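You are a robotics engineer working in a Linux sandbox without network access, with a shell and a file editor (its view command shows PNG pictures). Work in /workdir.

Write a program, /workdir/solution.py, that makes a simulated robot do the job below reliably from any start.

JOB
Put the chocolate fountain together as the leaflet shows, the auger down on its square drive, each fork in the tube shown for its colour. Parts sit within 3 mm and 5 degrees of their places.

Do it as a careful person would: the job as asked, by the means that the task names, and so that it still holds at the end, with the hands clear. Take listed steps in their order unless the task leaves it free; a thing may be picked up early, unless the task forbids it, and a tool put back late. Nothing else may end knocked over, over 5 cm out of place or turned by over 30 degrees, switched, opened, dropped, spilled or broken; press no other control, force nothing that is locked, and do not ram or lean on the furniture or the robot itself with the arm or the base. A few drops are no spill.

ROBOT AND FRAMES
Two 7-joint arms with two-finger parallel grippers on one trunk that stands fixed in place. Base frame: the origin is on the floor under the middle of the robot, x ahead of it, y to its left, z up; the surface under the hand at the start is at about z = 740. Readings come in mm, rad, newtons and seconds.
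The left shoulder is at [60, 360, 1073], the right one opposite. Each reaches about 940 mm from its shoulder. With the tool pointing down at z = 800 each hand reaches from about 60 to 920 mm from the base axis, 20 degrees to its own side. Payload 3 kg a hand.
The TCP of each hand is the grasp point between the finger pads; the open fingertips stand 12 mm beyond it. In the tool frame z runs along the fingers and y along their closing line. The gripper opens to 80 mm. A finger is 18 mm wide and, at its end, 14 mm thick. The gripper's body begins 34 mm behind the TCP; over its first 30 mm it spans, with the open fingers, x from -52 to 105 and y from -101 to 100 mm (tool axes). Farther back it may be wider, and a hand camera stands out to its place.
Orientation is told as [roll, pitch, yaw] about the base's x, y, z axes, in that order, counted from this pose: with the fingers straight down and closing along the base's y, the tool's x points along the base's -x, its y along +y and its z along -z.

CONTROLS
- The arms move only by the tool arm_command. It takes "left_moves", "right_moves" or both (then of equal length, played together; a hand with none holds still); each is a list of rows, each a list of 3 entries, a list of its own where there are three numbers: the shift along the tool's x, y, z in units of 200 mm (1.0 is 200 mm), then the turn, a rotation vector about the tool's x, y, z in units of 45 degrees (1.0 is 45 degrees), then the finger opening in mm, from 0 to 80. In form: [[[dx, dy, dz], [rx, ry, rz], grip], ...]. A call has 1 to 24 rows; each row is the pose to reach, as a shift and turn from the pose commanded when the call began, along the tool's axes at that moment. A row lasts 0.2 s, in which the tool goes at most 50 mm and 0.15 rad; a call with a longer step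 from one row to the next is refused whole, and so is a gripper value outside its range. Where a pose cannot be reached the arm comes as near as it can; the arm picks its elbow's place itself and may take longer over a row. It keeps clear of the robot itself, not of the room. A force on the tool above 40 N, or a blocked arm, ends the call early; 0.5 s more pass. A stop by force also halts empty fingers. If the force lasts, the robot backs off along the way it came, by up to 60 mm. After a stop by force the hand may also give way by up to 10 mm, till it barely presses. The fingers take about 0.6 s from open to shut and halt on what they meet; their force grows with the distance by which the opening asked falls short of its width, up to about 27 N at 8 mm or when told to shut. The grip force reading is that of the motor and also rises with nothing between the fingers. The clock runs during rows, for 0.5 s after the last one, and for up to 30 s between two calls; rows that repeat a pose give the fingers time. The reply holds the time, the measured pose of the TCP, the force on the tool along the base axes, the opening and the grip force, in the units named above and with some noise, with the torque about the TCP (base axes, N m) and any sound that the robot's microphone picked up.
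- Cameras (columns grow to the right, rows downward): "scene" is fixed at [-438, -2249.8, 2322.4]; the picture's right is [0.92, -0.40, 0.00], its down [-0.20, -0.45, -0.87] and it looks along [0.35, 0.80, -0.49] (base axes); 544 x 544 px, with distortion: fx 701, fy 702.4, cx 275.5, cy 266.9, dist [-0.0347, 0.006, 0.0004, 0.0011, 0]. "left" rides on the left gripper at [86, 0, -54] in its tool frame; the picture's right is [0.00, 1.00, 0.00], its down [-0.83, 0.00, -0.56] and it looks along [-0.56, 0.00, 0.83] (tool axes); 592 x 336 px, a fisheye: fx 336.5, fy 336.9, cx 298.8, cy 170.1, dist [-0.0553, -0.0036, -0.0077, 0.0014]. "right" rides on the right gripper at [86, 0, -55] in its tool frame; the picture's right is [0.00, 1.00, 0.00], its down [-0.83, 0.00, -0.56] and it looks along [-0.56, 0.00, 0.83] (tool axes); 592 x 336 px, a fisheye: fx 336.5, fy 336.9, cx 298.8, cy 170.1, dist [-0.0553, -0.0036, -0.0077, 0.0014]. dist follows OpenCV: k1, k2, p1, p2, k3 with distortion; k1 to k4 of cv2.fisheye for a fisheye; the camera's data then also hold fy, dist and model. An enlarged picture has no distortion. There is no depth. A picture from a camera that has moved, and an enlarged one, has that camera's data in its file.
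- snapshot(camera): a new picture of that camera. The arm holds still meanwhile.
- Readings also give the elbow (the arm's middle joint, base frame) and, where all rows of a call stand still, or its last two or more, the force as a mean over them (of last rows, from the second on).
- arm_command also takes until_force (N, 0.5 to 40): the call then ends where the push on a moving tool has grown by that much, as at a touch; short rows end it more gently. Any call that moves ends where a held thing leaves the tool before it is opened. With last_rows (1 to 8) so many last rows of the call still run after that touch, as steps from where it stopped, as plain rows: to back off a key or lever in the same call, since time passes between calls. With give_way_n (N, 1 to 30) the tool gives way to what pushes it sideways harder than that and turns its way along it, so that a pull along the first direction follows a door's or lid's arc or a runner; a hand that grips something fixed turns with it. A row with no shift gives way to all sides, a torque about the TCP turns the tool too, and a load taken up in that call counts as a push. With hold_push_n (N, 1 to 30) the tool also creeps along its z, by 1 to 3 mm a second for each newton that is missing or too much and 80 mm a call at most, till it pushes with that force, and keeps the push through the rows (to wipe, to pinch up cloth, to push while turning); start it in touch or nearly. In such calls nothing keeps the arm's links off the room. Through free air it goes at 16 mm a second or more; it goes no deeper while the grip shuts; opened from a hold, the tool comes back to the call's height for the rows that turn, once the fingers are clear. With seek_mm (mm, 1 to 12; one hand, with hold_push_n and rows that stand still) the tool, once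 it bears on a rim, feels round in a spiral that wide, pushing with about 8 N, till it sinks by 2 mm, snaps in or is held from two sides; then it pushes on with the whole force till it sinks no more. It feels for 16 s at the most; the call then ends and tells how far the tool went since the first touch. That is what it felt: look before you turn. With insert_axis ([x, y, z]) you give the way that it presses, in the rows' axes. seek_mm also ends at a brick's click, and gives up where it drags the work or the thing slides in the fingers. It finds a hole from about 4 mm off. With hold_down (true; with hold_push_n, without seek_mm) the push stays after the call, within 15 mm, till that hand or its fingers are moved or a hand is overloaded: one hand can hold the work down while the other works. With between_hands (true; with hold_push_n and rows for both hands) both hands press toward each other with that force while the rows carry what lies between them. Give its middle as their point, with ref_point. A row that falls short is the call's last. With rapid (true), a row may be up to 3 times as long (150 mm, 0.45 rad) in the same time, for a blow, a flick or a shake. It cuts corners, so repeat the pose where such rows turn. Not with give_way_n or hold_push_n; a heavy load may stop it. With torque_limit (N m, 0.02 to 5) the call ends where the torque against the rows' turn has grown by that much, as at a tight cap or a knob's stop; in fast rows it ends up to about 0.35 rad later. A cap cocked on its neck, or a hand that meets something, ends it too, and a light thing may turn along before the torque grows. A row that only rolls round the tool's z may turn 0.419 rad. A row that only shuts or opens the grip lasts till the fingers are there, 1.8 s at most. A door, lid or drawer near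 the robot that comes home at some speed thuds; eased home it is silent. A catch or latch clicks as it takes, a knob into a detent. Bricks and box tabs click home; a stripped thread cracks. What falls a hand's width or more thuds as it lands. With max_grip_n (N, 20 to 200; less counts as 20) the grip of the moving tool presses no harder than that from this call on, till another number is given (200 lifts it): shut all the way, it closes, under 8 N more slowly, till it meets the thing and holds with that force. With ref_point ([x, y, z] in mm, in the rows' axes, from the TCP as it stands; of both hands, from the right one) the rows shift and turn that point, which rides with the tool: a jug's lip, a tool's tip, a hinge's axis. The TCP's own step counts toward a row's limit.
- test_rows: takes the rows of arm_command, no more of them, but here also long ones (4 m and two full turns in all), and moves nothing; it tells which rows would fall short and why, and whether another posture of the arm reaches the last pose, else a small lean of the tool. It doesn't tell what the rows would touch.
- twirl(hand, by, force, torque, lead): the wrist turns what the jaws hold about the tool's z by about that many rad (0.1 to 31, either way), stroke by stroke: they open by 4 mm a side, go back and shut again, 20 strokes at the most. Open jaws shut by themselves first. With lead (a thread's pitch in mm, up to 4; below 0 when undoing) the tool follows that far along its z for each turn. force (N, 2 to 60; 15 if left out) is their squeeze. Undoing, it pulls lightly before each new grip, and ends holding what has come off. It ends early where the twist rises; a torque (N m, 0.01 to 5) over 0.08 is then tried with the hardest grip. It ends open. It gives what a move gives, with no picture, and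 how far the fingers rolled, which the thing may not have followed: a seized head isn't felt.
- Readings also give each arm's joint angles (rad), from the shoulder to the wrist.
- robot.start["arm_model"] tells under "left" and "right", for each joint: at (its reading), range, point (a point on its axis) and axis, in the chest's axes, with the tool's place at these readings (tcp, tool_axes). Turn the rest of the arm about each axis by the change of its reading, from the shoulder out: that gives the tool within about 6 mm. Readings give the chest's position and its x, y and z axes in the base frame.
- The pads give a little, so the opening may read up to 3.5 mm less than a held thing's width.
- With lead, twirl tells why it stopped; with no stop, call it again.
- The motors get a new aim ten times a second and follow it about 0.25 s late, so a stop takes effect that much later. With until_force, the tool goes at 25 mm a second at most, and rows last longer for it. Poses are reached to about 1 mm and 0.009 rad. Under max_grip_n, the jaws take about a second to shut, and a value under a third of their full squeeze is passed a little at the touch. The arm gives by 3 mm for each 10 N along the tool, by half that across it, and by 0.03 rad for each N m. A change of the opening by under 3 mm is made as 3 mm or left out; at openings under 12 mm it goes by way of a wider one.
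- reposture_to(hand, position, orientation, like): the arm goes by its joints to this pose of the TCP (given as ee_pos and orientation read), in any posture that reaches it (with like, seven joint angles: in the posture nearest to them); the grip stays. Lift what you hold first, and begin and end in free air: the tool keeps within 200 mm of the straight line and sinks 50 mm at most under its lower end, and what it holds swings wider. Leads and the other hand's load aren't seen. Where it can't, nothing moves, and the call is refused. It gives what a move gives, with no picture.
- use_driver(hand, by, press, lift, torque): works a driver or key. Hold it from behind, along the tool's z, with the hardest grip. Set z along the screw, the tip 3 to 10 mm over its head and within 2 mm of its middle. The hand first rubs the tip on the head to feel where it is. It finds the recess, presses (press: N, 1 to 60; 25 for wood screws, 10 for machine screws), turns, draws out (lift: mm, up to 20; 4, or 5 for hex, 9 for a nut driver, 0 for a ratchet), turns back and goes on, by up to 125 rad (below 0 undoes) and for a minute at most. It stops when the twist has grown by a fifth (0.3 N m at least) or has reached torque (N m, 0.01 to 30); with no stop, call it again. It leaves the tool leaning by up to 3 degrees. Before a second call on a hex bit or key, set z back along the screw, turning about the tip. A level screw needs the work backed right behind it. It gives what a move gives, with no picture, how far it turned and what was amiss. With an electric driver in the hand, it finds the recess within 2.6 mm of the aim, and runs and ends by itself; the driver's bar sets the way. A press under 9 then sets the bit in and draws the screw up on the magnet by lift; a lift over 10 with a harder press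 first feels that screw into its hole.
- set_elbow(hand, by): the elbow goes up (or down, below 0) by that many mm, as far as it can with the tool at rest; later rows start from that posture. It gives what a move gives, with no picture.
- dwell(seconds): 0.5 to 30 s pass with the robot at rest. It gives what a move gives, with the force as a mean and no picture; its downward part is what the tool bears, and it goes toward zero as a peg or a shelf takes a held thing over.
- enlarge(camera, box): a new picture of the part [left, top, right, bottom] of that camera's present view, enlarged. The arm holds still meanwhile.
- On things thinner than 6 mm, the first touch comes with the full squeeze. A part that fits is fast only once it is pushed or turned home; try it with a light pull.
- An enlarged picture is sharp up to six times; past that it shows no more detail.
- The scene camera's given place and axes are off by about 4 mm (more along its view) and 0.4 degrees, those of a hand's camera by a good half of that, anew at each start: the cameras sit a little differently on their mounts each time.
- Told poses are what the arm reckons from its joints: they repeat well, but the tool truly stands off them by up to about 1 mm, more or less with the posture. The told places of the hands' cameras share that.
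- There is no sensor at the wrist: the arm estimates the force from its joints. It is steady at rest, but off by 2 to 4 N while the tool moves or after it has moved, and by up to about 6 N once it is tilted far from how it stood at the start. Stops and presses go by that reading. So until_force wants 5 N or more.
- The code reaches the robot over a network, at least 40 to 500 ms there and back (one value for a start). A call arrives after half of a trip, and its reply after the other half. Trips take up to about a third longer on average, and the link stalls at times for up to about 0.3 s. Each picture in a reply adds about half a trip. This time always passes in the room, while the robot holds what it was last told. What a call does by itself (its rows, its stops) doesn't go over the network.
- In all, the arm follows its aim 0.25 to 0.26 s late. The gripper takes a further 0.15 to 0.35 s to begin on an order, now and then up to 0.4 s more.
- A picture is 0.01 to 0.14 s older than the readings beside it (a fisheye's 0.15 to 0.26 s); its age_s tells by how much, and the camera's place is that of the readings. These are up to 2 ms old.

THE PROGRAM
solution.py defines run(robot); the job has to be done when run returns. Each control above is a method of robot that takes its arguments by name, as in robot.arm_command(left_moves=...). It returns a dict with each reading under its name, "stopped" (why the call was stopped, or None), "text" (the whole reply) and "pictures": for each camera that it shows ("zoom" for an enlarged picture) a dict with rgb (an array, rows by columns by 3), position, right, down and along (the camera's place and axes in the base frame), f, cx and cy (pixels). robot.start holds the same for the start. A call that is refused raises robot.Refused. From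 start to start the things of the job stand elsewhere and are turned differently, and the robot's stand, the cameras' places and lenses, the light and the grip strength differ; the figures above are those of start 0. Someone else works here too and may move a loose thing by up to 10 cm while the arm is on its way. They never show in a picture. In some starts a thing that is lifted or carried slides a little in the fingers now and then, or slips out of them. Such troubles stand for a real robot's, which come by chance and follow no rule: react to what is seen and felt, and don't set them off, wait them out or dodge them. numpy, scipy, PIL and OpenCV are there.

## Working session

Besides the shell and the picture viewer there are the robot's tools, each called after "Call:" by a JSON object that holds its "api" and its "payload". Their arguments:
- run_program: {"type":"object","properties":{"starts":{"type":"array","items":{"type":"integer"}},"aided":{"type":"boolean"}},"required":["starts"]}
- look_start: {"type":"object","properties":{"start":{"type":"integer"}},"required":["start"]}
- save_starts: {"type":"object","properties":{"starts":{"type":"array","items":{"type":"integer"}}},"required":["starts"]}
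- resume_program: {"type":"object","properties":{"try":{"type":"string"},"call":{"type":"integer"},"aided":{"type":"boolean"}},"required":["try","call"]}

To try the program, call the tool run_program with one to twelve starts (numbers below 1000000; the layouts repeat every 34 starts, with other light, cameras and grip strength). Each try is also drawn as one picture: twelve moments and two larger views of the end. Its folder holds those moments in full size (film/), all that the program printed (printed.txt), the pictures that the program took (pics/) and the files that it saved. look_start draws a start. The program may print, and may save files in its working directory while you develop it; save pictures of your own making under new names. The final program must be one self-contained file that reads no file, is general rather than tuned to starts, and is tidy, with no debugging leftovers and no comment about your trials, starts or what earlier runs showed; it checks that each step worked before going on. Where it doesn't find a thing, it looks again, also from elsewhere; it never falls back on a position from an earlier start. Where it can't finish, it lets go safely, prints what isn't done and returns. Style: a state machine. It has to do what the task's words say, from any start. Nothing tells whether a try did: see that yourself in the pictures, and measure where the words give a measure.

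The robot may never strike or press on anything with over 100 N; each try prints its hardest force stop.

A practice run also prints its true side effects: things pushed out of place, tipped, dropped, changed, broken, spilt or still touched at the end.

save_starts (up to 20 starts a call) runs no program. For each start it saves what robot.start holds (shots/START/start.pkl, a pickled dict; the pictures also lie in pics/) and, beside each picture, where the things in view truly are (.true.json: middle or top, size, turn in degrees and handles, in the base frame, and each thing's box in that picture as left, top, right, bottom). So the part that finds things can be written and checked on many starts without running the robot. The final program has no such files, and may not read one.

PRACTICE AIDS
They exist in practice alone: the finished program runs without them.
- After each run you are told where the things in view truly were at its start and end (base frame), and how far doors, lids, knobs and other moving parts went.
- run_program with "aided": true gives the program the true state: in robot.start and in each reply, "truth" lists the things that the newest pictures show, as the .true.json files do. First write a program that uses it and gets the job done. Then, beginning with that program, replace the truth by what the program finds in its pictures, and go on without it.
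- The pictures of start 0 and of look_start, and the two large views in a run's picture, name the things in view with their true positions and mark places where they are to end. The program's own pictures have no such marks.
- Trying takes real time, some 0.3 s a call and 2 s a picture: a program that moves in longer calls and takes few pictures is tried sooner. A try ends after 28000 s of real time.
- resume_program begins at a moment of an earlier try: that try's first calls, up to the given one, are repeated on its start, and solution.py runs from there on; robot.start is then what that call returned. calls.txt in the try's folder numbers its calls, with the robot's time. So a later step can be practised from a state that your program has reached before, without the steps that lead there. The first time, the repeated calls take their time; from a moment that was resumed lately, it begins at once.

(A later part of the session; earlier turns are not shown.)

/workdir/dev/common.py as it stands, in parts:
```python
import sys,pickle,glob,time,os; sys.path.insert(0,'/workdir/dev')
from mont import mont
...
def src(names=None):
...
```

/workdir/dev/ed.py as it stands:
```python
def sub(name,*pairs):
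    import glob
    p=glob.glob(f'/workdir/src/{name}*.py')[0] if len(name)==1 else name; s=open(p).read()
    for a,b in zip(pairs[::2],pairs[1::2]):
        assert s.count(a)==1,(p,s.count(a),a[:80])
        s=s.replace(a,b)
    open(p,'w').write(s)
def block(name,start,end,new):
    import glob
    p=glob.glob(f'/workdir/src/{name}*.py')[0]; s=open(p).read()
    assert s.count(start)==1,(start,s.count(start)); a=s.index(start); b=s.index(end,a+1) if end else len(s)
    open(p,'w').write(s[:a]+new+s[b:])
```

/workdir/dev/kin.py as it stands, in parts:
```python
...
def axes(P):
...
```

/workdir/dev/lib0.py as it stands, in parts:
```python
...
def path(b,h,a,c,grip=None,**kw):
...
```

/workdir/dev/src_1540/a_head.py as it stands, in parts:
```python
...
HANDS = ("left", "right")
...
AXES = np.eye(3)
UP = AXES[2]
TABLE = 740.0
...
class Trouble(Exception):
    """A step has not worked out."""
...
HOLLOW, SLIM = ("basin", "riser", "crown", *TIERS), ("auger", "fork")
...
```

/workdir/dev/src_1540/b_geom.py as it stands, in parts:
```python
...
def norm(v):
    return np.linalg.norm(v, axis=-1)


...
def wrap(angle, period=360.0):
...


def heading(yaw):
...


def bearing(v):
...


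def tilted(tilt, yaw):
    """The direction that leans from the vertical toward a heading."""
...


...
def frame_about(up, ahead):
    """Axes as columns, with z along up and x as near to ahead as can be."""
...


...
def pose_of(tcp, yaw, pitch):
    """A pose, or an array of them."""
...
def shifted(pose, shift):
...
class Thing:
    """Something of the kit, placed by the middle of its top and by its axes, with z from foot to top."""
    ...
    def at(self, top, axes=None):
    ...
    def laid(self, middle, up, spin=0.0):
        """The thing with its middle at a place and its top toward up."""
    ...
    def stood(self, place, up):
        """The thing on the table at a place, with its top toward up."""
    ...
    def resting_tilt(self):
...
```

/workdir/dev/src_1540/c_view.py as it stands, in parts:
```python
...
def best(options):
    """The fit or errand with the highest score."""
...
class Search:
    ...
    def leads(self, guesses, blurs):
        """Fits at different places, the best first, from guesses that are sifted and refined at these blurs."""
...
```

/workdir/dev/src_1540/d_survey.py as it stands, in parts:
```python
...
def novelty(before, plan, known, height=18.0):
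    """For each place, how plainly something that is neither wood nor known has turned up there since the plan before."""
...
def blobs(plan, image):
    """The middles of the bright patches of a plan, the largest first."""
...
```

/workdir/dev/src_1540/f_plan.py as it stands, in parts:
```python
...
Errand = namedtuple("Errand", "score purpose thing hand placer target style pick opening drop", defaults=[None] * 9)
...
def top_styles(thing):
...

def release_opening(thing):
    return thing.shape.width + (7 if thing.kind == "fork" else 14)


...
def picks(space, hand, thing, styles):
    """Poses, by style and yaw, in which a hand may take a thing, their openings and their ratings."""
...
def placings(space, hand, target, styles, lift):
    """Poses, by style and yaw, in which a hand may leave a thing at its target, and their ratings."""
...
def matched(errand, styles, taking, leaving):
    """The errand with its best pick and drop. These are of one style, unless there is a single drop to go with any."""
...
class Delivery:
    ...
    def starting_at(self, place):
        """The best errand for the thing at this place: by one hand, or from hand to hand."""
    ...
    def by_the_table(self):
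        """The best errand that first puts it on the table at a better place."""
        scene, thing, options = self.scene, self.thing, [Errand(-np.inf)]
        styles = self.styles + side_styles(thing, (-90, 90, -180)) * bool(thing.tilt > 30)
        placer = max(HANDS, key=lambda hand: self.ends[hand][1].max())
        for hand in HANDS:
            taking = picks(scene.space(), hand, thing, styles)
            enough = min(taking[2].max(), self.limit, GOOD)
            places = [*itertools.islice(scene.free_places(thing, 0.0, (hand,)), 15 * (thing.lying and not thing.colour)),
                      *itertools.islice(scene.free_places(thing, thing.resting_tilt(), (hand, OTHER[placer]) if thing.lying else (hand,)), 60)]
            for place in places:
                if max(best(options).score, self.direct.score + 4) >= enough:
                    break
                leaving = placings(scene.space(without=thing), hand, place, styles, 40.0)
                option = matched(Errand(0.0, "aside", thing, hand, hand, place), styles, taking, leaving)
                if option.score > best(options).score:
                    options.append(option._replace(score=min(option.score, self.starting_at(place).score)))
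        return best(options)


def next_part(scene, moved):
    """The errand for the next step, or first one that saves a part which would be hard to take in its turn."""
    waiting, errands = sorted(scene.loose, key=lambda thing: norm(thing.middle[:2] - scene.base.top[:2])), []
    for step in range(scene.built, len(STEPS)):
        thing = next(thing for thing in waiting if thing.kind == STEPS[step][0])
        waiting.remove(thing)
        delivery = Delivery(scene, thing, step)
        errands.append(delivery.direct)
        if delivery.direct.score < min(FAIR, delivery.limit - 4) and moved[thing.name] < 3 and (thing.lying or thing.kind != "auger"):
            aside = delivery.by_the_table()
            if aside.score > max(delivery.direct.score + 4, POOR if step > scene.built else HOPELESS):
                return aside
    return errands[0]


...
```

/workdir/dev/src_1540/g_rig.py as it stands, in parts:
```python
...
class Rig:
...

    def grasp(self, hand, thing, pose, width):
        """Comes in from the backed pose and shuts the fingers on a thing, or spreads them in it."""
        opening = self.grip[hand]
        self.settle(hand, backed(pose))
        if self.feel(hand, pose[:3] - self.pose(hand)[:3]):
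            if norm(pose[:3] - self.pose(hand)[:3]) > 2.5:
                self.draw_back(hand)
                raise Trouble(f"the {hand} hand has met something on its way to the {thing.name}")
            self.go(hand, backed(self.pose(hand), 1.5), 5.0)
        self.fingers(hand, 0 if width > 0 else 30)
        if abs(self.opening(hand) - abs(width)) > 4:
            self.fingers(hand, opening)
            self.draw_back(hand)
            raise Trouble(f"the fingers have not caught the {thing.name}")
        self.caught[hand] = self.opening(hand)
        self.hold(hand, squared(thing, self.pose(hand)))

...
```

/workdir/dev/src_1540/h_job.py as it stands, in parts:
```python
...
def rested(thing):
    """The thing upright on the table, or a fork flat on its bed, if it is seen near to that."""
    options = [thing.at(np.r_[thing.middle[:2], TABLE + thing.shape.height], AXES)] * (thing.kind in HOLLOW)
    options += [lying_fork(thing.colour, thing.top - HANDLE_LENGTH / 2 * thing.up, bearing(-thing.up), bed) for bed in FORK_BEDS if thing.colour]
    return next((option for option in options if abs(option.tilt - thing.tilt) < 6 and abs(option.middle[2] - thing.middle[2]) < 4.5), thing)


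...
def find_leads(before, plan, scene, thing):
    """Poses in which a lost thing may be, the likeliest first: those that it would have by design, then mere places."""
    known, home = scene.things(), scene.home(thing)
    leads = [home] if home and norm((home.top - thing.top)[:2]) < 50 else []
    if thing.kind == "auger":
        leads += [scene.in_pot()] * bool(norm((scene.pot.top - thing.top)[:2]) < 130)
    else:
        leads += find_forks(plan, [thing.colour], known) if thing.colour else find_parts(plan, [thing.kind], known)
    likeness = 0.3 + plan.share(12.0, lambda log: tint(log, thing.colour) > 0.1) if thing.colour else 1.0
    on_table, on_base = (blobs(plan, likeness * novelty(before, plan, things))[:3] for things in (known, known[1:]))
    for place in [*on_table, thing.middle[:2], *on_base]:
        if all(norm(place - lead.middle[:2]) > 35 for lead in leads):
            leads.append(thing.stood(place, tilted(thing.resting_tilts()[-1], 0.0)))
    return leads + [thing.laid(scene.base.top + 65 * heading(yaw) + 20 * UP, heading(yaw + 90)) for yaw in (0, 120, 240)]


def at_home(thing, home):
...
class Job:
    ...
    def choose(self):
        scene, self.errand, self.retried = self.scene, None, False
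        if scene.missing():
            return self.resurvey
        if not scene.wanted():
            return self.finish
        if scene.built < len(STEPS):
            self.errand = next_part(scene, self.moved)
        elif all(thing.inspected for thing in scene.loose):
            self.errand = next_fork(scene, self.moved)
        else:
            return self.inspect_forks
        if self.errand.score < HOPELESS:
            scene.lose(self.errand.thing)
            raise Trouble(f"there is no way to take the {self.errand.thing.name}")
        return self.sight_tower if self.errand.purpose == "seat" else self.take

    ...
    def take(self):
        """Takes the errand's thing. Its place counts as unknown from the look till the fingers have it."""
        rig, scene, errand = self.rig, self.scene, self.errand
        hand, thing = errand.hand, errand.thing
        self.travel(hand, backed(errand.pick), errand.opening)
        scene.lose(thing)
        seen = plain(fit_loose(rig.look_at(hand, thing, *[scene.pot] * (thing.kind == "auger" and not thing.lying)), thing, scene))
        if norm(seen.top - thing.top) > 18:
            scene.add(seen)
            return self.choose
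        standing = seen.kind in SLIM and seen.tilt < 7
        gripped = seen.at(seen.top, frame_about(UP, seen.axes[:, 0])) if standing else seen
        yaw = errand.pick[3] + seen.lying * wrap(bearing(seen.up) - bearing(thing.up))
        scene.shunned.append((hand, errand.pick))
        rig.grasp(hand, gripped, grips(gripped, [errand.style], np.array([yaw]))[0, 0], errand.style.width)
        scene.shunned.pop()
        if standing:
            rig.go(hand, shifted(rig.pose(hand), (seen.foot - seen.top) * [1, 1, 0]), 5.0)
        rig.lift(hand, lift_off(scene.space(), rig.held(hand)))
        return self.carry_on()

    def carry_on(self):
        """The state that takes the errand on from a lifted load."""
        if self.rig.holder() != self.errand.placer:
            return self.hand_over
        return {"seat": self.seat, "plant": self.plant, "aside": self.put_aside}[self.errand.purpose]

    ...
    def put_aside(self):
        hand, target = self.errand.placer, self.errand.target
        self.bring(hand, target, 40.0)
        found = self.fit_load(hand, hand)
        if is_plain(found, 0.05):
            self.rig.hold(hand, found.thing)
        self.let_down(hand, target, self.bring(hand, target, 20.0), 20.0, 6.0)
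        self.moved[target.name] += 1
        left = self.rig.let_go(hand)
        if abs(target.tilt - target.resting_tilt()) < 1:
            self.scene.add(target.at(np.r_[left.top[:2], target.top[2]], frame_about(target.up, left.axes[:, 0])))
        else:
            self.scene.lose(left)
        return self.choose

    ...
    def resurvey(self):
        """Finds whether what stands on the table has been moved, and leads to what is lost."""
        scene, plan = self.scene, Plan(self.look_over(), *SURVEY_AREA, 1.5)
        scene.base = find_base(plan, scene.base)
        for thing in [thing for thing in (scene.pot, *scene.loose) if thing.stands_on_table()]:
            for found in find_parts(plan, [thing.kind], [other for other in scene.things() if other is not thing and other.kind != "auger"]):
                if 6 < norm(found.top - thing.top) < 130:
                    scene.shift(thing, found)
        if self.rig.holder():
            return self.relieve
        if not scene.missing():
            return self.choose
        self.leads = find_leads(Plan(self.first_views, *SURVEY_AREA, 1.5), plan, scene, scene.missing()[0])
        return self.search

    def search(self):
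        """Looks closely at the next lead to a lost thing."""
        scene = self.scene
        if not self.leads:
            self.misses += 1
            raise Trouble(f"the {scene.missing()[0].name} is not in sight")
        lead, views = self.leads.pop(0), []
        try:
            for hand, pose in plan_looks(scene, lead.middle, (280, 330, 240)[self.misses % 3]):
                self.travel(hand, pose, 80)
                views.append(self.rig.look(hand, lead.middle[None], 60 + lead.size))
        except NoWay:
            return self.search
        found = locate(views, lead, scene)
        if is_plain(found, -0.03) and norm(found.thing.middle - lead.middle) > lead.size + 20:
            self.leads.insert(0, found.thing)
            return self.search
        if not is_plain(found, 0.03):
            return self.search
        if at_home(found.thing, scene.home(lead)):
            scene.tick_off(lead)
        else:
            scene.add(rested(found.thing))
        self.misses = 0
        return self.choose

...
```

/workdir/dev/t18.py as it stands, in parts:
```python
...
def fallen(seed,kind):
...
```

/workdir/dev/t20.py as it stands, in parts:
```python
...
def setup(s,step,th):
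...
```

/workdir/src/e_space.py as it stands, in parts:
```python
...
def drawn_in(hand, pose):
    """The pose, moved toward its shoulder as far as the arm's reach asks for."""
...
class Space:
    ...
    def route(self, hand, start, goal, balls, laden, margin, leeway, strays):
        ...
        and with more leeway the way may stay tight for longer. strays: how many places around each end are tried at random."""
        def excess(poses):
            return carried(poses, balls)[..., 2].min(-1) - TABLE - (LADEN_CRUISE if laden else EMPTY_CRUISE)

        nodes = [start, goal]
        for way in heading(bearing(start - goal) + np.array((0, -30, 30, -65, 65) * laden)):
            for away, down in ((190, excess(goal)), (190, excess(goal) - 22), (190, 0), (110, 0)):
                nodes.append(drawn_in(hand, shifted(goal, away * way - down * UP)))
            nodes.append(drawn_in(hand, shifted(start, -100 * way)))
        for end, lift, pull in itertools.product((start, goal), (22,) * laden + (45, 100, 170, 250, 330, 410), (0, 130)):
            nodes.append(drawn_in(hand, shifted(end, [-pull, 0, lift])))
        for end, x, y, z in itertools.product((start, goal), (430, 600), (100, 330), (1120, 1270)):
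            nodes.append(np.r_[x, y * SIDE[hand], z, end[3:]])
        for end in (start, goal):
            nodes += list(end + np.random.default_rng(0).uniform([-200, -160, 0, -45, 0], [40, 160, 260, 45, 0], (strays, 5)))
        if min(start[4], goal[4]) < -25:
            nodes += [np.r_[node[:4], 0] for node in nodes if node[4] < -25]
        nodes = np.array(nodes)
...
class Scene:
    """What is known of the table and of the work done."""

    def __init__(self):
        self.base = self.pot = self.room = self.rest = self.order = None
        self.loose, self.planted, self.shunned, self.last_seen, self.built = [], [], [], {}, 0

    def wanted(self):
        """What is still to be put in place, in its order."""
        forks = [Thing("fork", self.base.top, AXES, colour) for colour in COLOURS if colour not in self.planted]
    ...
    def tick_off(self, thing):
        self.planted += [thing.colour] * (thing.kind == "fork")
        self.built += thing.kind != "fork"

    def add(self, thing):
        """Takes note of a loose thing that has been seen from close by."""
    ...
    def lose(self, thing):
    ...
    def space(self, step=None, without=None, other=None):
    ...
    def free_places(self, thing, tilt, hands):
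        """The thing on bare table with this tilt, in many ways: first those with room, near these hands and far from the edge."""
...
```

```bash
cd /workdir; python - <<'E'
import sys; sys.path.insert(0,'/workdir/dev')
from ed import sub
sub('e','''            nodes.append(drawn_in(hand, shifted(start, -100 * way)))
''','''            nodes += [drawn_in(hand, pose_of(start[:3] - 100 * way, *end[3:])) for end in (start, goal)]
''',
'''        self.loose, self.planted, self.shunned, self.last_seen, self.built = [], [], [], {}, 0
''','''        self.loose, self.planted, self.shunned, self.barren, self.last_seen, self.built = [], [], [], [], {}, 0
''',
'''    """What is known of the table and of the work done."""''','''    """What is known of the table and of the work done. barren: places at which the search for a lost thing has led nowhere."""''',
'''        self.built += thing.kind != "fork"
''','''        self.built += thing.kind != "fork"
        self.barren = []
''')
sub('f','''def next_part(scene, moved):''','''def next_part(scene, moved):''',
'''                    options.append(option._replace(score=min(option.score, self.starting_at(place).score)))
        return best(options)
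''','''                    options.append(option._replace(score=min(option.score, self.starting_at(place).score)))
        return best(options)

    def by_any_grip(self):
        """The best errand that shifts a lying crown into the open. It fits between the fingers from any side, just as if it stood."""
        scene, thing, options = self.scene, self.thing, [Errand(-np.inf)]
        for hand in HANDS * bool(thing.kind == "crown" and thing.lying):
            styles = top_styles(upright(thing))
            taking = picks(scene.space(), hand, upright(thing), styles)
            for place in itertools.islice(scene.free_places(thing, 0.0, HANDS), 10):
                leaving = placings(scene.space(without=thing), hand, place, styles, 40.0)
                option = matched(Errand(-2.0, "shift", thing, hand, hand, place), styles, taking, leaving)
                options.append(option._replace(score=min(option.score, 2 + option.score / 100)))
        return best(options)
''',
'''            aside = delivery.by_the_table()
            if aside.score > max(''','''            aside = best([delivery.by_the_table(), delivery.by_any_grip()])
            if aside.score > max(''',
'''def release_opening(thing):''','''def upright(thing):
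    return thing.stood(thing.middle, UP)


def release_opening(thing):''')
sub('g','''    def grasp(self, hand, thing, pose, width):
        """Comes in from the backed pose and shuts the fingers on a thing, or spreads them in it."""''',
'''    def grasp(self, hand, thing, pose, width, play=4.0):
        """Comes in from the backed pose and shuts the fingers on a thing, or spreads them in it, to within play of its width."""''',
'''abs(width)) > 4:''','''abs(width)) > play:''')
sub('h',
'''    options = [thing.at(np.r_[thing.middle[:2], TABLE + thing.shape.height], AXES)] * (thing.kind in HOLLOW)
''','''    options = [upright(thing)] * (thing.kind in HOLLOW)
''',
'''    """Poses in which a lost thing may be, the likeliest first: those that it would have by design, then mere places."""''',
'''    """Poses in which a lost thing may be, the likeliest first: those that it would have by design, then mere places.
    Far ones at which nothing has changed since the plan before come late, and those that have led nowhere come last."""''',
'''    on_table, on_base = (blobs(plan, likeness * novelty(before, plan, things))[:3] for things in (known, known[1:]))
''','''    changes = [likeness * novelty(before, plan, things) for things in (known, known[1:])]
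    on_table, on_base = (blobs(plan, image)[:3] for image in changes)
''',
'''    return leads + [thing.laid(scene.base.top + 65 * heading(yaw) + 20 * UP, heading(yaw + 90)) for yaw in (0, 120, 240)]
''','''
    def doubt(lead):
        unchanged = changes[1][norm(plan.grid - lead.middle[:2]) < 25].mean() < 0.15
        return sum(norm(place - lead.middle) < 45 for place in scene.barren), unchanged and norm((lead.top - thing.top)[:2]) > 130
    return sorted(leads + [thing.laid(scene.base.top + 65 * heading(yaw) + 20 * UP, heading(yaw + 90)) for yaw in (0, 120, 240)], key=doubt)
''',
'''            scene.lose(self.errand.thing)
            raise Trouble(f"there is no way''','''            scene.lose(self.errand.thing)
            scene.barren.append(self.errand.thing.middle)
            raise Trouble(f"there is no way''',
'''        standing = seen.kind in SLIM and seen.tilt < 7
        gripped = seen.at(seen.top, frame_about(UP, seen.axes[:, 0])) if standing else seen
        yaw = errand.pick[3] + seen.lying * wrap(bearing(seen.up) - bearing(thing.up))
''','''        standing, anyhow = seen.kind in SLIM and seen.tilt < 7, errand.purpose == "shift"
        gripped = seen.at(seen.top, frame_about(UP, seen.axes[:, 0])) if standing else upright(seen) if anyhow else seen
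        yaw = errand.pick[3] + gripped.lying * wrap(bearing(seen.up) - bearing(thing.up))
''',
'''np.array([yaw]))[0, 0], errand.style.width)''','''np.array([yaw]))[0, 0], errand.style.width, 40.0 if anyhow else 4.0)''',
'''{"seat": self.seat, "plant": self.plant, "aside": self.put_aside}[self.errand.purpose]''','''{"seat": self.seat, "plant": self.plant}.get(self.errand.purpose, self.put_aside)''',
'''        if abs(target.tilt - target.resting_tilt()) < 1:
''','''        if self.errand.purpose == "aside" and abs(target.tilt - target.resting_tilt()) < 1:
''',
'''        lead, views = self.leads.pop(0), []
''','''        lead, views = self.leads.pop(0), []
        scene.barren.append(lead.middle)
''',
'''            return self.search
        if at_home(found.thing''','''            return self.search
        scene.barren.pop()
        if at_home(found.thing''')
E
cat > dev/t27.py <<'E'
from t20 import *
def show(S):
    t0=time.time(); e=next_part(S,Counter()); print('%.0f'%e.score,e.purpose,e.hand,e.placer,e.pick,e.drop,e.style and np.round(e.style),'%.0fs'%(time.time()-t0),flush=True)
t=Thing('crown',[0,0,0]).stood(np.array([776,-24.4]),tilted(79.,37.)); show(setup(433%34,8,t))
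for seed in (3,11,12,29,30,36,60,65,1,2,5):
    s,S,t=fallen(seed,'crown'); print(seed,'tilt %.0f'%t.tilt,end=' '); show(S)
E
(timeout 280 python dev/t27.py > /tmp/a.txt 2>&1 & timeout 280 python dev/t25.py 2 > /tmp/b.txt 2>&1; wait); cat /tmp/a.txt /tmp/b.txt; python -c "
import sys; sys.path.insert(0,'dev')
from common import *
exec(src('ab')); t=Thing('crown',[1,2,3]); print(t.stood(t.middle,UP).axes, t.stood(t.middle,UP).top)"
```

```text
-11 shift right right [776. -24. 772. 128.  10.] [440. 130. 772.  52.  10.] [ 1. 10. 57.] 4s
3 tilt 79 2 shift left left [707.  58. 772. -68.  10.] [440. -90. 772. -68.  10.] [ 1. 10. 57.] 4s
11 tilt 79 2 shift right right [779. -16. 774. -75.  24.] [420.  30. 774. 135.  24.] [-1. 24. 57.] 4s
12 tilt 79 2 shift right right [ 839. -193.  774. -112.   48.] [399.  75. 774. 105.  48.] [-1. 48. 57.] 2s
29 tilt 79 2 shift right right [ 727. -150.  774.  -90.   24.] [440.  70. 774.  98.  24.] [-1. 24. 57.] 4s
30 tilt 79 2 shift left left [714.  59. 774.  52.  42.] [ 419.  -52.  774. -112.   42.] [-1. 42. 57.] 2s
36 tilt 79 1 shift left left [689.  49. 774.  52.  48.] [ 438. -155.  774. -112.   48.] [-1. 48. 57.] 2s
60 tilt 79 -6 seat right right [594. -41. 769. -49.  44.] [ 521.   62. 1043.   68.  -35.] [ -1. -35.  57.] 3s
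65 tilt 79 2 shift right right [ 700.  -91.  774. -105.   24.] [ 440. -150.  774.   68.   24.] [-1. 24. 57.] 3s
1 tilt 0 22 seat right right [ 860. -322.  772.  135.   10.] [ 640.   29. 1041.   52.   10.] [ 1. 10. 57.] 0s
2 tilt 79 9 aside right right [ 719. -226.  762.   36.   21.] [ 446. -358.  762. -150.   21.] [ 33 100  45] 5s
5 tilt 180 13 seat left right [681.  29. 773.  42.  42.] [ 533.   50. 1040.   38.    0.] [  33 -138   45] 0s
kind      h@50 h@150 h@300 mean %low length legs*10 care*100 overshoot
basin    17 [ 64. 124. 152. 113.   8. 307.  23.   0.   0.]
riser    52 [ 54.  98. 154. 133.  14. 489.  27.   0.  12.]
large    17 [ 34.  55. 117. 118.  26. 592.  30.   0.   0.]
medium   17 [ 45.  79. 152. 173.  19. 787.  34.  18.  24.]
small    18 [ 62. 130. 251. 196.   9. 500.  25.  17.   6.]
auger    17 [110. 157. 227. 198.   0. 484.  21.   0.   9.]
crown    21 [ 62. 128. 226. 205.   9. 687.  29.  10.  33.]
fails 0 48s
[[1. 0. 0.]
 [0. 1. 0.]
 [0. 0. 1.]] [  1.   2. 773.]
```

```bash
cd /workdir && ls -la . src dev | head -120 && wc -l src/*.py && cat dev/build.sh
```

```text
.:
total 168
drwxr-xr-x  12 agent agent   4096 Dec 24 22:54 .
drwxr-xr-x  22 root  root    4096 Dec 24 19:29 ..
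drwxr-xr-x   2 agent agent   4096 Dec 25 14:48 __pycache__
drwxr-xr-x   4 agent agent   4096 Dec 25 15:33 dev
drwxr-xr-x   3 agent agent   4096 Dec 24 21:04 old
drwxr-xr-x   2 agent agent   4096 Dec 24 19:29 pics
drwxr-xr-x 148 agent agent   4096 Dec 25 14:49 runs
drwxr-xr-x  36 agent agent   4096 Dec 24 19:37 shots
-rw-r--r--   1 agent agent 120214 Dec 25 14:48 solution.py
drwxr-xr-x   2 agent agent   4096 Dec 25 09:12 src
drwxr-xr-x   2 agent agent   4096 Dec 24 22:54 src_v1
drwxr-xr-x   3 agent agent   4096 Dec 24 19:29 start0
drwxr-xr-x   2 agent agent   4096 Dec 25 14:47 v

dev:
total 728
drwxr-xr-x  4 agent agent   4096 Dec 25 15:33 .
drwxr-xr-x 12 agent agent   4096 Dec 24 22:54 ..
-rw-r--r--  1 agent agent   1609 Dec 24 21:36 b1.py
-rw-r--r--  1 agent agent   1553 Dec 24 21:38 b2.py
-rw-r--r--  1 agent agent    771 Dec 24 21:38 b3.py
-rwxr-xr-x  1 agent agent    234 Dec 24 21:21 build.sh
-rw-r--r--  1 agent agent   2556 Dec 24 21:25 common.py
-rw-r--r--  1 agent agent   1151 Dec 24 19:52 e1.py
-rw-r--r--  1 agent agent  22277 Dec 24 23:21 e10.py
-rw-r--r--  1 agent agent  32566 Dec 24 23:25 e11.py
-rw-r--r--  1 agent agent   1641 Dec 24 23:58 e12.py
-rw-r--r--  1 agent agent   8398 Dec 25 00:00 e13.py
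-rw-r--r--  1 agent agent  11758 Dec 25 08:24 e14.py
-rw-r--r--  1 agent agent   1182 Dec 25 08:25 e15.py
-rw-r--r--  1 agent agent   2769 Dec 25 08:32 e16.py
-rw-r--r--  1 agent agent   1411 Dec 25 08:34 e17.py
-rw-r--r--  1 agent agent    393 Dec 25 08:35 e18.py
-rw-r--r--  1 agent agent   1219 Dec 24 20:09 e2.py
-rw-r--r--  1 agent agent   1343 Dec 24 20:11 e3.py
-rw-r--r--  1 agent agent    995 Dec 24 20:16 e4.py
-rw-r--r--  1 agent agent    316 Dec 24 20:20 e5.py
-rw-r--r--  1 agent agent   1413 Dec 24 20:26 e6.py
-rw-r--r--  1 agent agent   1637 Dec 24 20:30 e7.py
-rw-r--r--  1 agent agent   2431 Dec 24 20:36 e8.py
-rw-r--r--  1 agent agent   5533 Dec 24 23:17 e9.py
-rw-r--r--  1 agent agent    534 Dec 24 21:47 ed.py
-rw-r--r--  1 agent agent    926 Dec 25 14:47 endcheck.py
-rw-r--r--  1 agent agent 111327 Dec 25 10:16 final_v1.py
-rw-r--r--  1 agent agent 113110 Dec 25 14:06 final_v2.py
-rw-r--r--  1 agent agent   1708 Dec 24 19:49 kin.py
-rw-r--r--  1 agent agent    937 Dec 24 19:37 lay.py
-rw-r--r--  1 agent agent   3773 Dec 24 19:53 lib0.py
-rw-r--r--  1 agent agent   2728 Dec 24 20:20 lib1.py
-rw-r--r--  1 agent agent   2278 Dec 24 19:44 m2.py
-rw-r--r--  1 agent agent   1101 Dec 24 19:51 m3.py
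-rw-r--r--  1 agent agent   2650 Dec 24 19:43 meas.py
-rw-r--r--  1 agent agent    771 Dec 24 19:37 mont.py
-rw-r--r--  1 agent agent   1187 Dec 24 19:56 mos.py
-rw-r--r--  1 agent agent   1382 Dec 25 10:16 off.py
-rw-r--r--  1 agent agent   1208 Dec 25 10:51 off2.py
-rw-r--r--  1 agent agent    462 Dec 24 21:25 ov.py
-rw-r--r--  1 agent agent   2134 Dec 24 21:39 p1.py
-rw-r--r--  1 agent agent    793 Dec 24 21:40 p2.py
-rw-r--r--  1 agent agent    730 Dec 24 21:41 p3.py
-rw-r--r--  1 agent agent    593 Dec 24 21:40 p4.py
-rw-r--r--  1 agent agent    863 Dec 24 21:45 p5.py
-rw-r--r--  1 agent agent   1216 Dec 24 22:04 p6.py
-rwxr-xr-x  1 agent agent    128 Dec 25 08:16 s1.sh
-rw-r--r--  1 agent agent    424 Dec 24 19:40 show.py
drwxr-xr-x  2 agent agent   4096 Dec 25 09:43 src_0945
drwxr-xr-x  2 agent agent   4096 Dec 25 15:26 src_1540
-rw-r--r--  1 agent agent   1527 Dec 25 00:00 sum.py
-rw-r--r--  1 agent agent   1388 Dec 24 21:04 t1.py
-rw-r--r--  1 agent agent    751 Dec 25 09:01 t10.py
-rw-r--r--  1 agent agent    607 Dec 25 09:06 t11.py
-rw-r--r--  1 agent agent    763 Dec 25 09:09 t12.py
-rw-r--r--  1 agent agent   1644 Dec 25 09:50 t13.py
-rw-r--r--  1 agent agent   1017 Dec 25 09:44 t14.py
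-rw-r--r--  1 agent agent   1935 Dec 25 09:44 t15.py
-rw-r--r--  1 agent agent    873 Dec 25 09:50 t16.py
-rw-r--r--  1 agent agent    708 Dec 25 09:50 t17.py
-rw-r--r--  1 agent agent   1806 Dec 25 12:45 t18.py
-rw-r--r--  1 agent agent    608 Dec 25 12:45 t19.py
-rw-r--r--  1 agent agent   2842 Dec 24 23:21 t2.py
-rw-r--r--  1 agent agent   1411 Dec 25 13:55 t20.py
-rw-r--r--  1 agent agent   1888 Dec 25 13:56 t21.py
-rw-r--r--  1 agent agent    953 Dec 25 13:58 t22.py
-rw-r--r--  1 agent agent    614 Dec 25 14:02 t23.py
-rw-r--r--  1 agent agent    795 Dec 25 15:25 t24.py
-rw-r--r--  1 agent agent   2119 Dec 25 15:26 t25.py
-rw-r--r--  1 agent agent    718 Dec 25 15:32 t26.py
-rw-r--r--  1 agent agent    424 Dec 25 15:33 t27.py
-rw-r--r--  1 agent agent    994 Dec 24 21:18 t3.py
-rw-r--r--  1 agent agent    892 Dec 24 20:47 t4.py
-rw-r--r--  1 agent agent   1337 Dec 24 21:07 t5.py
-rw-r--r--  1 agent agent   1431 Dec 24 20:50 t6.py
-rw-r--r--  1 agent agent   1051 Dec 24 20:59 t7.py
-rw-r--r--  1 agent agent    567 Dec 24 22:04 t8.py
-rw-r--r--  1 agent agent    779 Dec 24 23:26 t9.py
-rw-r--r--  1 agent agent    446 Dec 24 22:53 v1.py
-rw-r--r--  1 agent agent   1219 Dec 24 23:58 v10.py
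-rw-r--r--  1 agent agent    694 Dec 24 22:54 v2.py
-rw-r--r--  1 agent agent   1044 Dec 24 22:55 v3.py
-rw-r--r--  1 agent agent   1108 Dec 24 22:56 v4.py
-rw-r--r--  1 agent agent   1593 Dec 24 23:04 v5.py
-rw-r--r--  1 agent agent    244 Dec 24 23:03 v6.py
-rw-r--r--  1 agent agent   1423 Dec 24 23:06 v7.py
-rw-r--r--  1 agent agent   2246 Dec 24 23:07 v8.py
-rw-r--r--  1 agent agent   2010 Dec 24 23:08 v9.py
-rw-r--r--  1 agent agent   1651 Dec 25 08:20 w1.py
-rw-r--r--  1 agent agent   1043 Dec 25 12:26 w10.py
-rw-r--r--  1 agent agent   1077 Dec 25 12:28 w11.py
-rw-r--r--  1 agent agent    931 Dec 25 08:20 w2.py
-rw-r--r--  1 agent agent   1323 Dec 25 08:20 w3.py
-rw-r--r--  1 agent agent    609 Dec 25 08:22 w4.py
-rw-r--r--  1 agent agent   1377 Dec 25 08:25 w5.py
-rw-r--r--  1 agent agent   1064 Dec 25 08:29 w6.py
-rw-r--r--  1 agent agent    931 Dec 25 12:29 w7.py
-rw-r--r--  1 agent agent   1097 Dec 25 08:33 w8.py
-rw-r--r--  1 agent agent    943 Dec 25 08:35 w9.py
-rw-r--r--  1 agent agent   7104 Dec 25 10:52 wrap.py
-rw-r--r--  1 agent agent    916 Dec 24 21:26 x1.py
   102 src/a_head.py
   272 src/b_geom.py
   324 src/c_view.py
   179 src/d_survey.py
   250 src/e_space.py
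   297 src/f_plan.py
   155 src/g_rig.py
   565 src/h_job.py
  2144 total
#!/bin/bash
cd /workdir
if [ "$1" = final ]; then cat src/*.py > solution.py; else cat src/*.py dev/wrap.py $1 > solution.py; fi
python -m py_compile solution.py && python -m pyflakes solution.py 2>/dev/null | head; wc -l solution.py
```

```bash
cd /workdir && diff -ru dev/src_1540 src
```

```text
diff -ru dev/src_1540/e_space.py src/e_space.py
--- dev/src_1540/e_space.py	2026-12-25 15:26:52.304632272 +0000
+++ src/e_space.py	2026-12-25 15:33:54.134875928 +0000
@@ -12,7 +12,7 @@
 # Balls around wrist and forearm: how far toward the elbow, how far aside, and their radius.
 ARM_BALLS = np.array([(0, -5, 54), (0, 40, 52), (0, 85, 54), (60, 102, 32), (100, 100, 30), (140, 90, 34),
                       (185, 45, 52), (235, 0, 60), (300, 0, 62), (384, 0, 85)], float)
-AMPLE, CLASH, EMPTY_CRUISE, LADEN_CRUISE = 25.0, 13.0, 250.0, 75.0
+AMPLE, CLASH, EMPTY_CRUISE, LADEN_CRUISE = 25.0, 13.0, 250.0, 37.0
 
 
 def finger_balls(opening):
@@ -115,9 +115,11 @@
             return carried(poses, balls)[..., 2].min(-1) - TABLE - (LADEN_CRUISE if laden else EMPTY_CRUISE)
 
         nodes = [start, goal]
-        for aside, (away, down) in itertools.product((0, -60, 60) * laden, ((200, excess(goal)), (200, 0), (110, 0))):
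-            nodes.append(drawn_in(hand, shifted(goal, away * heading(bearing(start - goal) + aside) - down * UP)))
-        for end, lift, pull in itertools.product((start, goal), (45, 100, 170, 250, 330, 410), (0, 130)):
+        for way in heading(bearing(start - goal) + np.array((0, -30, 30, -65, 65) * laden)):
+            for away, down in ((190, excess(goal)), (190, excess(goal) - 22), (190, 0), (110, 0)):
+                nodes.append(drawn_in(hand, shifted(goal, away * way - down * UP)))
+            nodes += [drawn_in(hand, pose_of(start[:3] - 100 * way, *end[3:])) for end in (start, goal)]
+        for end, lift, pull in itertools.product((start, goal), (22,) * laden + (45, 100, 170, 250, 330, 410), (0, 130)):
             nodes.append(drawn_in(hand, shifted(end, [-pull, 0, lift])))
         for end, x, y, z in itertools.product((start, goal), (430, 600), (100, 330), (1120, 1270)):
             nodes.append(np.r_[x, y * SIDE[hand], z, end[3:]])
@@ -135,11 +137,11 @@
                     and (self.gap(whole_arm(hand, poses, balls)) >= np.minimum(wanted, margin)).all())
 
         steps, low, high = nodes[:, None] - nodes, np.maximum(-excess(nodes), 0), np.maximum(excess(nodes), 0)
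+        shares = np.linspace(0.1, 0.9, 5)[:, None, None]
         cost = effort(steps) + 15 + norm(steps[..., :2]) * np.maximum(low[:, None], low) / 40
-        bends = arm_state(hand, nodes + np.linspace(0.1, 0.9, 5)[:, None, None, None] * steps)[2]
-        cost += effort(steps) * np.maximum(35 - bends, 0).mean(0) / 3
+        cost += effort(steps) * np.maximum(35 - arm_state(hand, nodes + shares[..., None] * steps)[2], 0).mean(0) / 3
         if laden:
-            cost += effort(steps) * (high[:, None] + high) / 200 + 4 * self.room.exposure(nodes)
+            cost += effort(steps) * np.sqrt((high + shares * (high[:, None] - high)) / 8).mean(0) + 8 * self.room.exposure(nodes)
         cost[:, 2 + np.flatnonzero((room[2:] < min(margin, room[:2].min() - 4)) | (slack[2:] < 0))] = 0
         proven = set()
         for _ in range(1500):
@@ -159,11 +161,11 @@
 
 
 class Scene:
-    """What is known of the table and of the work done."""
+    """What is known of the table and of the work done. barren: places at which the search for a lost thing has led nowhere."""
 
     def __init__(self):
         self.base = self.pot = self.room = self.rest = self.order = None
-        self.loose, self.planted, self.shunned, self.last_seen, self.built = [], [], [], {}, 0
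+        self.loose, self.planted, self.shunned, self.barren, self.last_seen, self.built = [], [], [], [], {}, 0
 
     def wanted(self):
         """What is still to be put in place, in its order."""
@@ -201,6 +203,7 @@
     def tick_off(self, thing):
         self.planted += [thing.colour] * (thing.kind == "fork")
         self.built += thing.kind != "fork"
+        self.barren = []
 
     def add(self, thing):
         """Takes note of a loose thing that has been seen from close by."""
diff -ru dev/src_1540/f_plan.py src/f_plan.py
--- dev/src_1540/f_plan.py	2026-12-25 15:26:52.304649122 +0000
+++ src/f_plan.py	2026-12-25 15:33:54.135176668 +0000
@@ -77,6 +77,10 @@
     return thing.at(grip + side * dot(pose[:3] - grip, side) + up * dot(thing.top - grip, thing.up), frame_about(up, thing.axes[:, 0]))
 
 
+def upright(thing):
+    return thing.stood(thing.middle, UP)
+
+
 def release_opening(thing):
     return thing.shape.width + (7 if thing.kind == "fork" else 14)
 
@@ -192,6 +196,18 @@
                     options.append(option._replace(score=min(option.score, self.starting_at(place).score)))
         return best(options)
 
+    def by_any_grip(self):
+        """The best errand that shifts a lying crown into the open. It fits between the fingers from any side, just as if it stood."""
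+        scene, thing, options = self.scene, self.thing, [Errand(-np.inf)]
+        for hand in HANDS * bool(thing.kind == "crown" and thing.lying):
+            styles = top_styles(upright(thing))
+            taking = picks(scene.space(), hand, upright(thing), styles)
+            for place in itertools.islice(scene.free_places(thing, 0.0, HANDS), 10):
+                leaving = placings(scene.space(without=thing), hand, place, styles, 40.0)
+                option = matched(Errand(-2.0, "shift", thing, hand, hand, place), styles, taking, leaving)
+                options.append(option._replace(score=min(option.score, 2 + option.score / 100)))
+        return best(options)
+
 
 def next_part(scene, moved):
     """The errand for the next step, or first one that saves a part which would be hard to take in its turn."""
@@ -202,7 +218,7 @@
         delivery = Delivery(scene, thing, step)
         errands.append(delivery.direct)
         if delivery.direct.score < min(FAIR, delivery.limit - 4) and moved[thing.name] < 3 and (thing.lying or thing.kind != "auger"):
-            aside = delivery.by_the_table()
+            aside = best([delivery.by_the_table(), delivery.by_any_grip()])
             if aside.score > max(delivery.direct.score + 4, POOR if step > scene.built else HOPELESS):
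                 return aside
     return errands[0]
diff -ru dev/src_1540/g_rig.py src/g_rig.py
--- dev/src_1540/g_rig.py	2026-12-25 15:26:52.305071212 +0000
+++ src/g_rig.py	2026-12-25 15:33:54.135555909 +0000
@@ -107,8 +107,8 @@
         self.grip[hand] = min(float(opening), 80.0)
         self._command(hand, [[[0, 0, 0], [0, 0, 0], self.grip[hand]]])
 
-    def grasp(self, hand, thing, pose, width):
-        """Comes in from the backed pose and shuts the fingers on a thing, or spreads them in it."""
+    def grasp(self, hand, thing, pose, width, play=4.0):
+        """Comes in from the backed pose and shuts the fingers on a thing, or spreads them in it, to within play of its width."""
         opening = self.grip[hand]
         self.settle(hand, backed(pose))
         if self.feel(hand, pose[:3] - self.pose(hand)[:3]):
@@ -117,7 +117,7 @@
                 raise Trouble(f"the {hand} hand has met something on its way to the {thing.name}")
             self.go(hand, backed(self.pose(hand), 1.5), 5.0)
         self.fingers(hand, 0 if width > 0 else 30)
-        if abs(self.opening(hand) - abs(width)) > 4:
+        if abs(self.opening(hand) - abs(width)) > play:
             self.fingers(hand, opening)
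             self.draw_back(hand)
             raise Trouble(f"the fingers have not caught the {thing.name}")
diff -ru dev/src_1540/h_job.py src/h_job.py
--- dev/src_1540/h_job.py	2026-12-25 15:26:52.305142552 +0000
+++ src/h_job.py	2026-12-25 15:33:54.135853889 +0000
@@ -66,7 +66,7 @@
 
 def rested(thing):
     """The thing upright on the table, or a fork flat on its bed, if it is seen near to that."""
-    options = [thing.at(np.r_[thing.middle[:2], TABLE + thing.shape.height], AXES)] * (thing.kind in HOLLOW)
+    options = [upright(thing)] * (thing.kind in HOLLOW)
     options += [lying_fork(thing.colour, thing.top - HANDLE_LENGTH / 2 * thing.up, bearing(-thing.up), bed) for bed in FORK_BEDS if thing.colour]
     return next((option for option in options if abs(option.tilt - thing.tilt) < 6 and abs(option.middle[2] - thing.middle[2]) < 4.5), thing)
 
@@ -92,7 +92,8 @@
 
 
 def find_leads(before, plan, scene, thing):
-    """Poses in which a lost thing may be, the likeliest first: those that it would have by design, then mere places."""
+    """Poses in which a lost thing may be, the likeliest first: those that it would have by design, then mere places.
+    Far ones at which nothing has changed since the plan before come late, and those that have led nowhere come last."""
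     known, home = scene.things(), scene.home(thing)
     leads = [home] if home and norm((home.top - thing.top)[:2]) < 50 else []
     if thing.kind == "auger":
@@ -100,11 +101,16 @@
     else:
         leads += find_forks(plan, [thing.colour], known) if thing.colour else find_parts(plan, [thing.kind], known)
     likeness = 0.3 + plan.share(12.0, lambda log: tint(log, thing.colour) > 0.1) if thing.colour else 1.0
-    on_table, on_base = (blobs(plan, likeness * novelty(before, plan, things))[:3] for things in (known, known[1:]))
+    changes = [likeness * novelty(before, plan, things) for things in (known, known[1:])]
+    on_table, on_base = (blobs(plan, image)[:3] for image in changes)
     for place in [*on_table, thing.middle[:2], *on_base]:
         if all(norm(place - lead.middle[:2]) > 35 for lead in leads):
             leads.append(thing.stood(place, tilted(thing.resting_tilts()[-1], 0.0)))
-    return leads + [thing.laid(scene.base.top + 65 * heading(yaw) + 20 * UP, heading(yaw + 90)) for yaw in (0, 120, 240)]
+
+    def doubt(lead):
+        unchanged = changes[1][norm(plan.grid - lead.middle[:2]) < 25].mean() < 0.15
+        return sum(norm(place - lead.middle) < 45 for place in scene.barren), unchanged and norm((lead.top - thing.top)[:2]) > 130
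+    return sorted(leads + [thing.laid(scene.base.top + 65 * heading(yaw) + 20 * UP, heading(yaw + 90)) for yaw in (0, 120, 240)], key=doubt)
 
 
 def at_home(thing, home):
@@ -240,6 +246,7 @@
             return self.inspect_forks
         if self.errand.score < HOPELESS:
             scene.lose(self.errand.thing)
+            scene.barren.append(self.errand.thing.middle)
             raise Trouble(f"there is no way to take the {self.errand.thing.name}")
         return self.sight_tower if self.errand.purpose == "seat" else self.take
 
@@ -279,11 +286,11 @@
         if norm(seen.top - thing.top) > 18:
             scene.add(seen)
             return self.choose
-        standing = seen.kind in SLIM and seen.tilt < 7
-        gripped = seen.at(seen.top, frame_about(UP, seen.axes[:, 0])) if standing else seen
-        yaw = errand.pick[3] + seen.lying * wrap(bearing(seen.up) - bearing(thing.up))
+        standing, anyhow = seen.kind in SLIM and seen.tilt < 7, errand.purpose == "shift"
+        gripped = seen.at(seen.top, frame_about(UP, seen.axes[:, 0])) if standing else upright(seen) if anyhow else seen
+        yaw = errand.pick[3] + gripped.lying * wrap(bearing(seen.up) - bearing(thing.up))
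         scene.shunned.append((hand, errand.pick))
-        rig.grasp(hand, gripped, grips(gripped, [errand.style], np.array([yaw]))[0, 0], errand.style.width)
+        rig.grasp(hand, gripped, grips(gripped, [errand.style], np.array([yaw]))[0, 0], errand.style.width, 40.0 if anyhow else 4.0)
         scene.shunned.pop()
         if standing:
             rig.go(hand, shifted(rig.pose(hand), (seen.foot - seen.top) * [1, 1, 0]), 5.0)
@@ -294,7 +301,7 @@
         """The state that takes the errand on from a lifted load."""
         if self.rig.holder() != self.errand.placer:
             return self.hand_over
-        return {"seat": self.seat, "plant": self.plant, "aside": self.put_aside}[self.errand.purpose]
+        return {"seat": self.seat, "plant": self.plant}.get(self.errand.purpose, self.put_aside)
 
     def fit_load(self, hand, eye):
         """The load of a hand as the camera of the hand eye shows it. It may have slid and swung between the pads."""
@@ -417,7 +424,7 @@
         self.let_down(hand, target, self.bring(hand, target, 20.0), 20.0, 6.0)
         self.moved[target.name] += 1
         left = self.rig.let_go(hand)
-        if abs(target.tilt - target.resting_tilt()) < 1:
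+        if self.errand.purpose == "aside" and abs(target.tilt - target.resting_tilt()) < 1:
             self.scene.add(target.at(np.r_[left.top[:2], target.top[2]], frame_about(target.up, left.axes[:, 0])))
         else:
             self.scene.lose(left)
@@ -500,6 +507,7 @@
             self.misses += 1
             raise Trouble(f"the {scene.missing()[0].name} is not in sight")
         lead, views = self.leads.pop(0), []
+        scene.barren.append(lead.middle)
         try:
             for hand, pose in plan_looks(scene, lead.middle, (280, 330, 240)[self.misses % 3]):
                 self.travel(hand, pose, 80)
@@ -512,6 +520,7 @@
             return self.search
         if not is_plain(found, 0.03):
             return self.search
+        scene.barren.pop()
         if at_home(found.thing, scene.home(lead)):
             scene.tick_off(lead)
         else:
```

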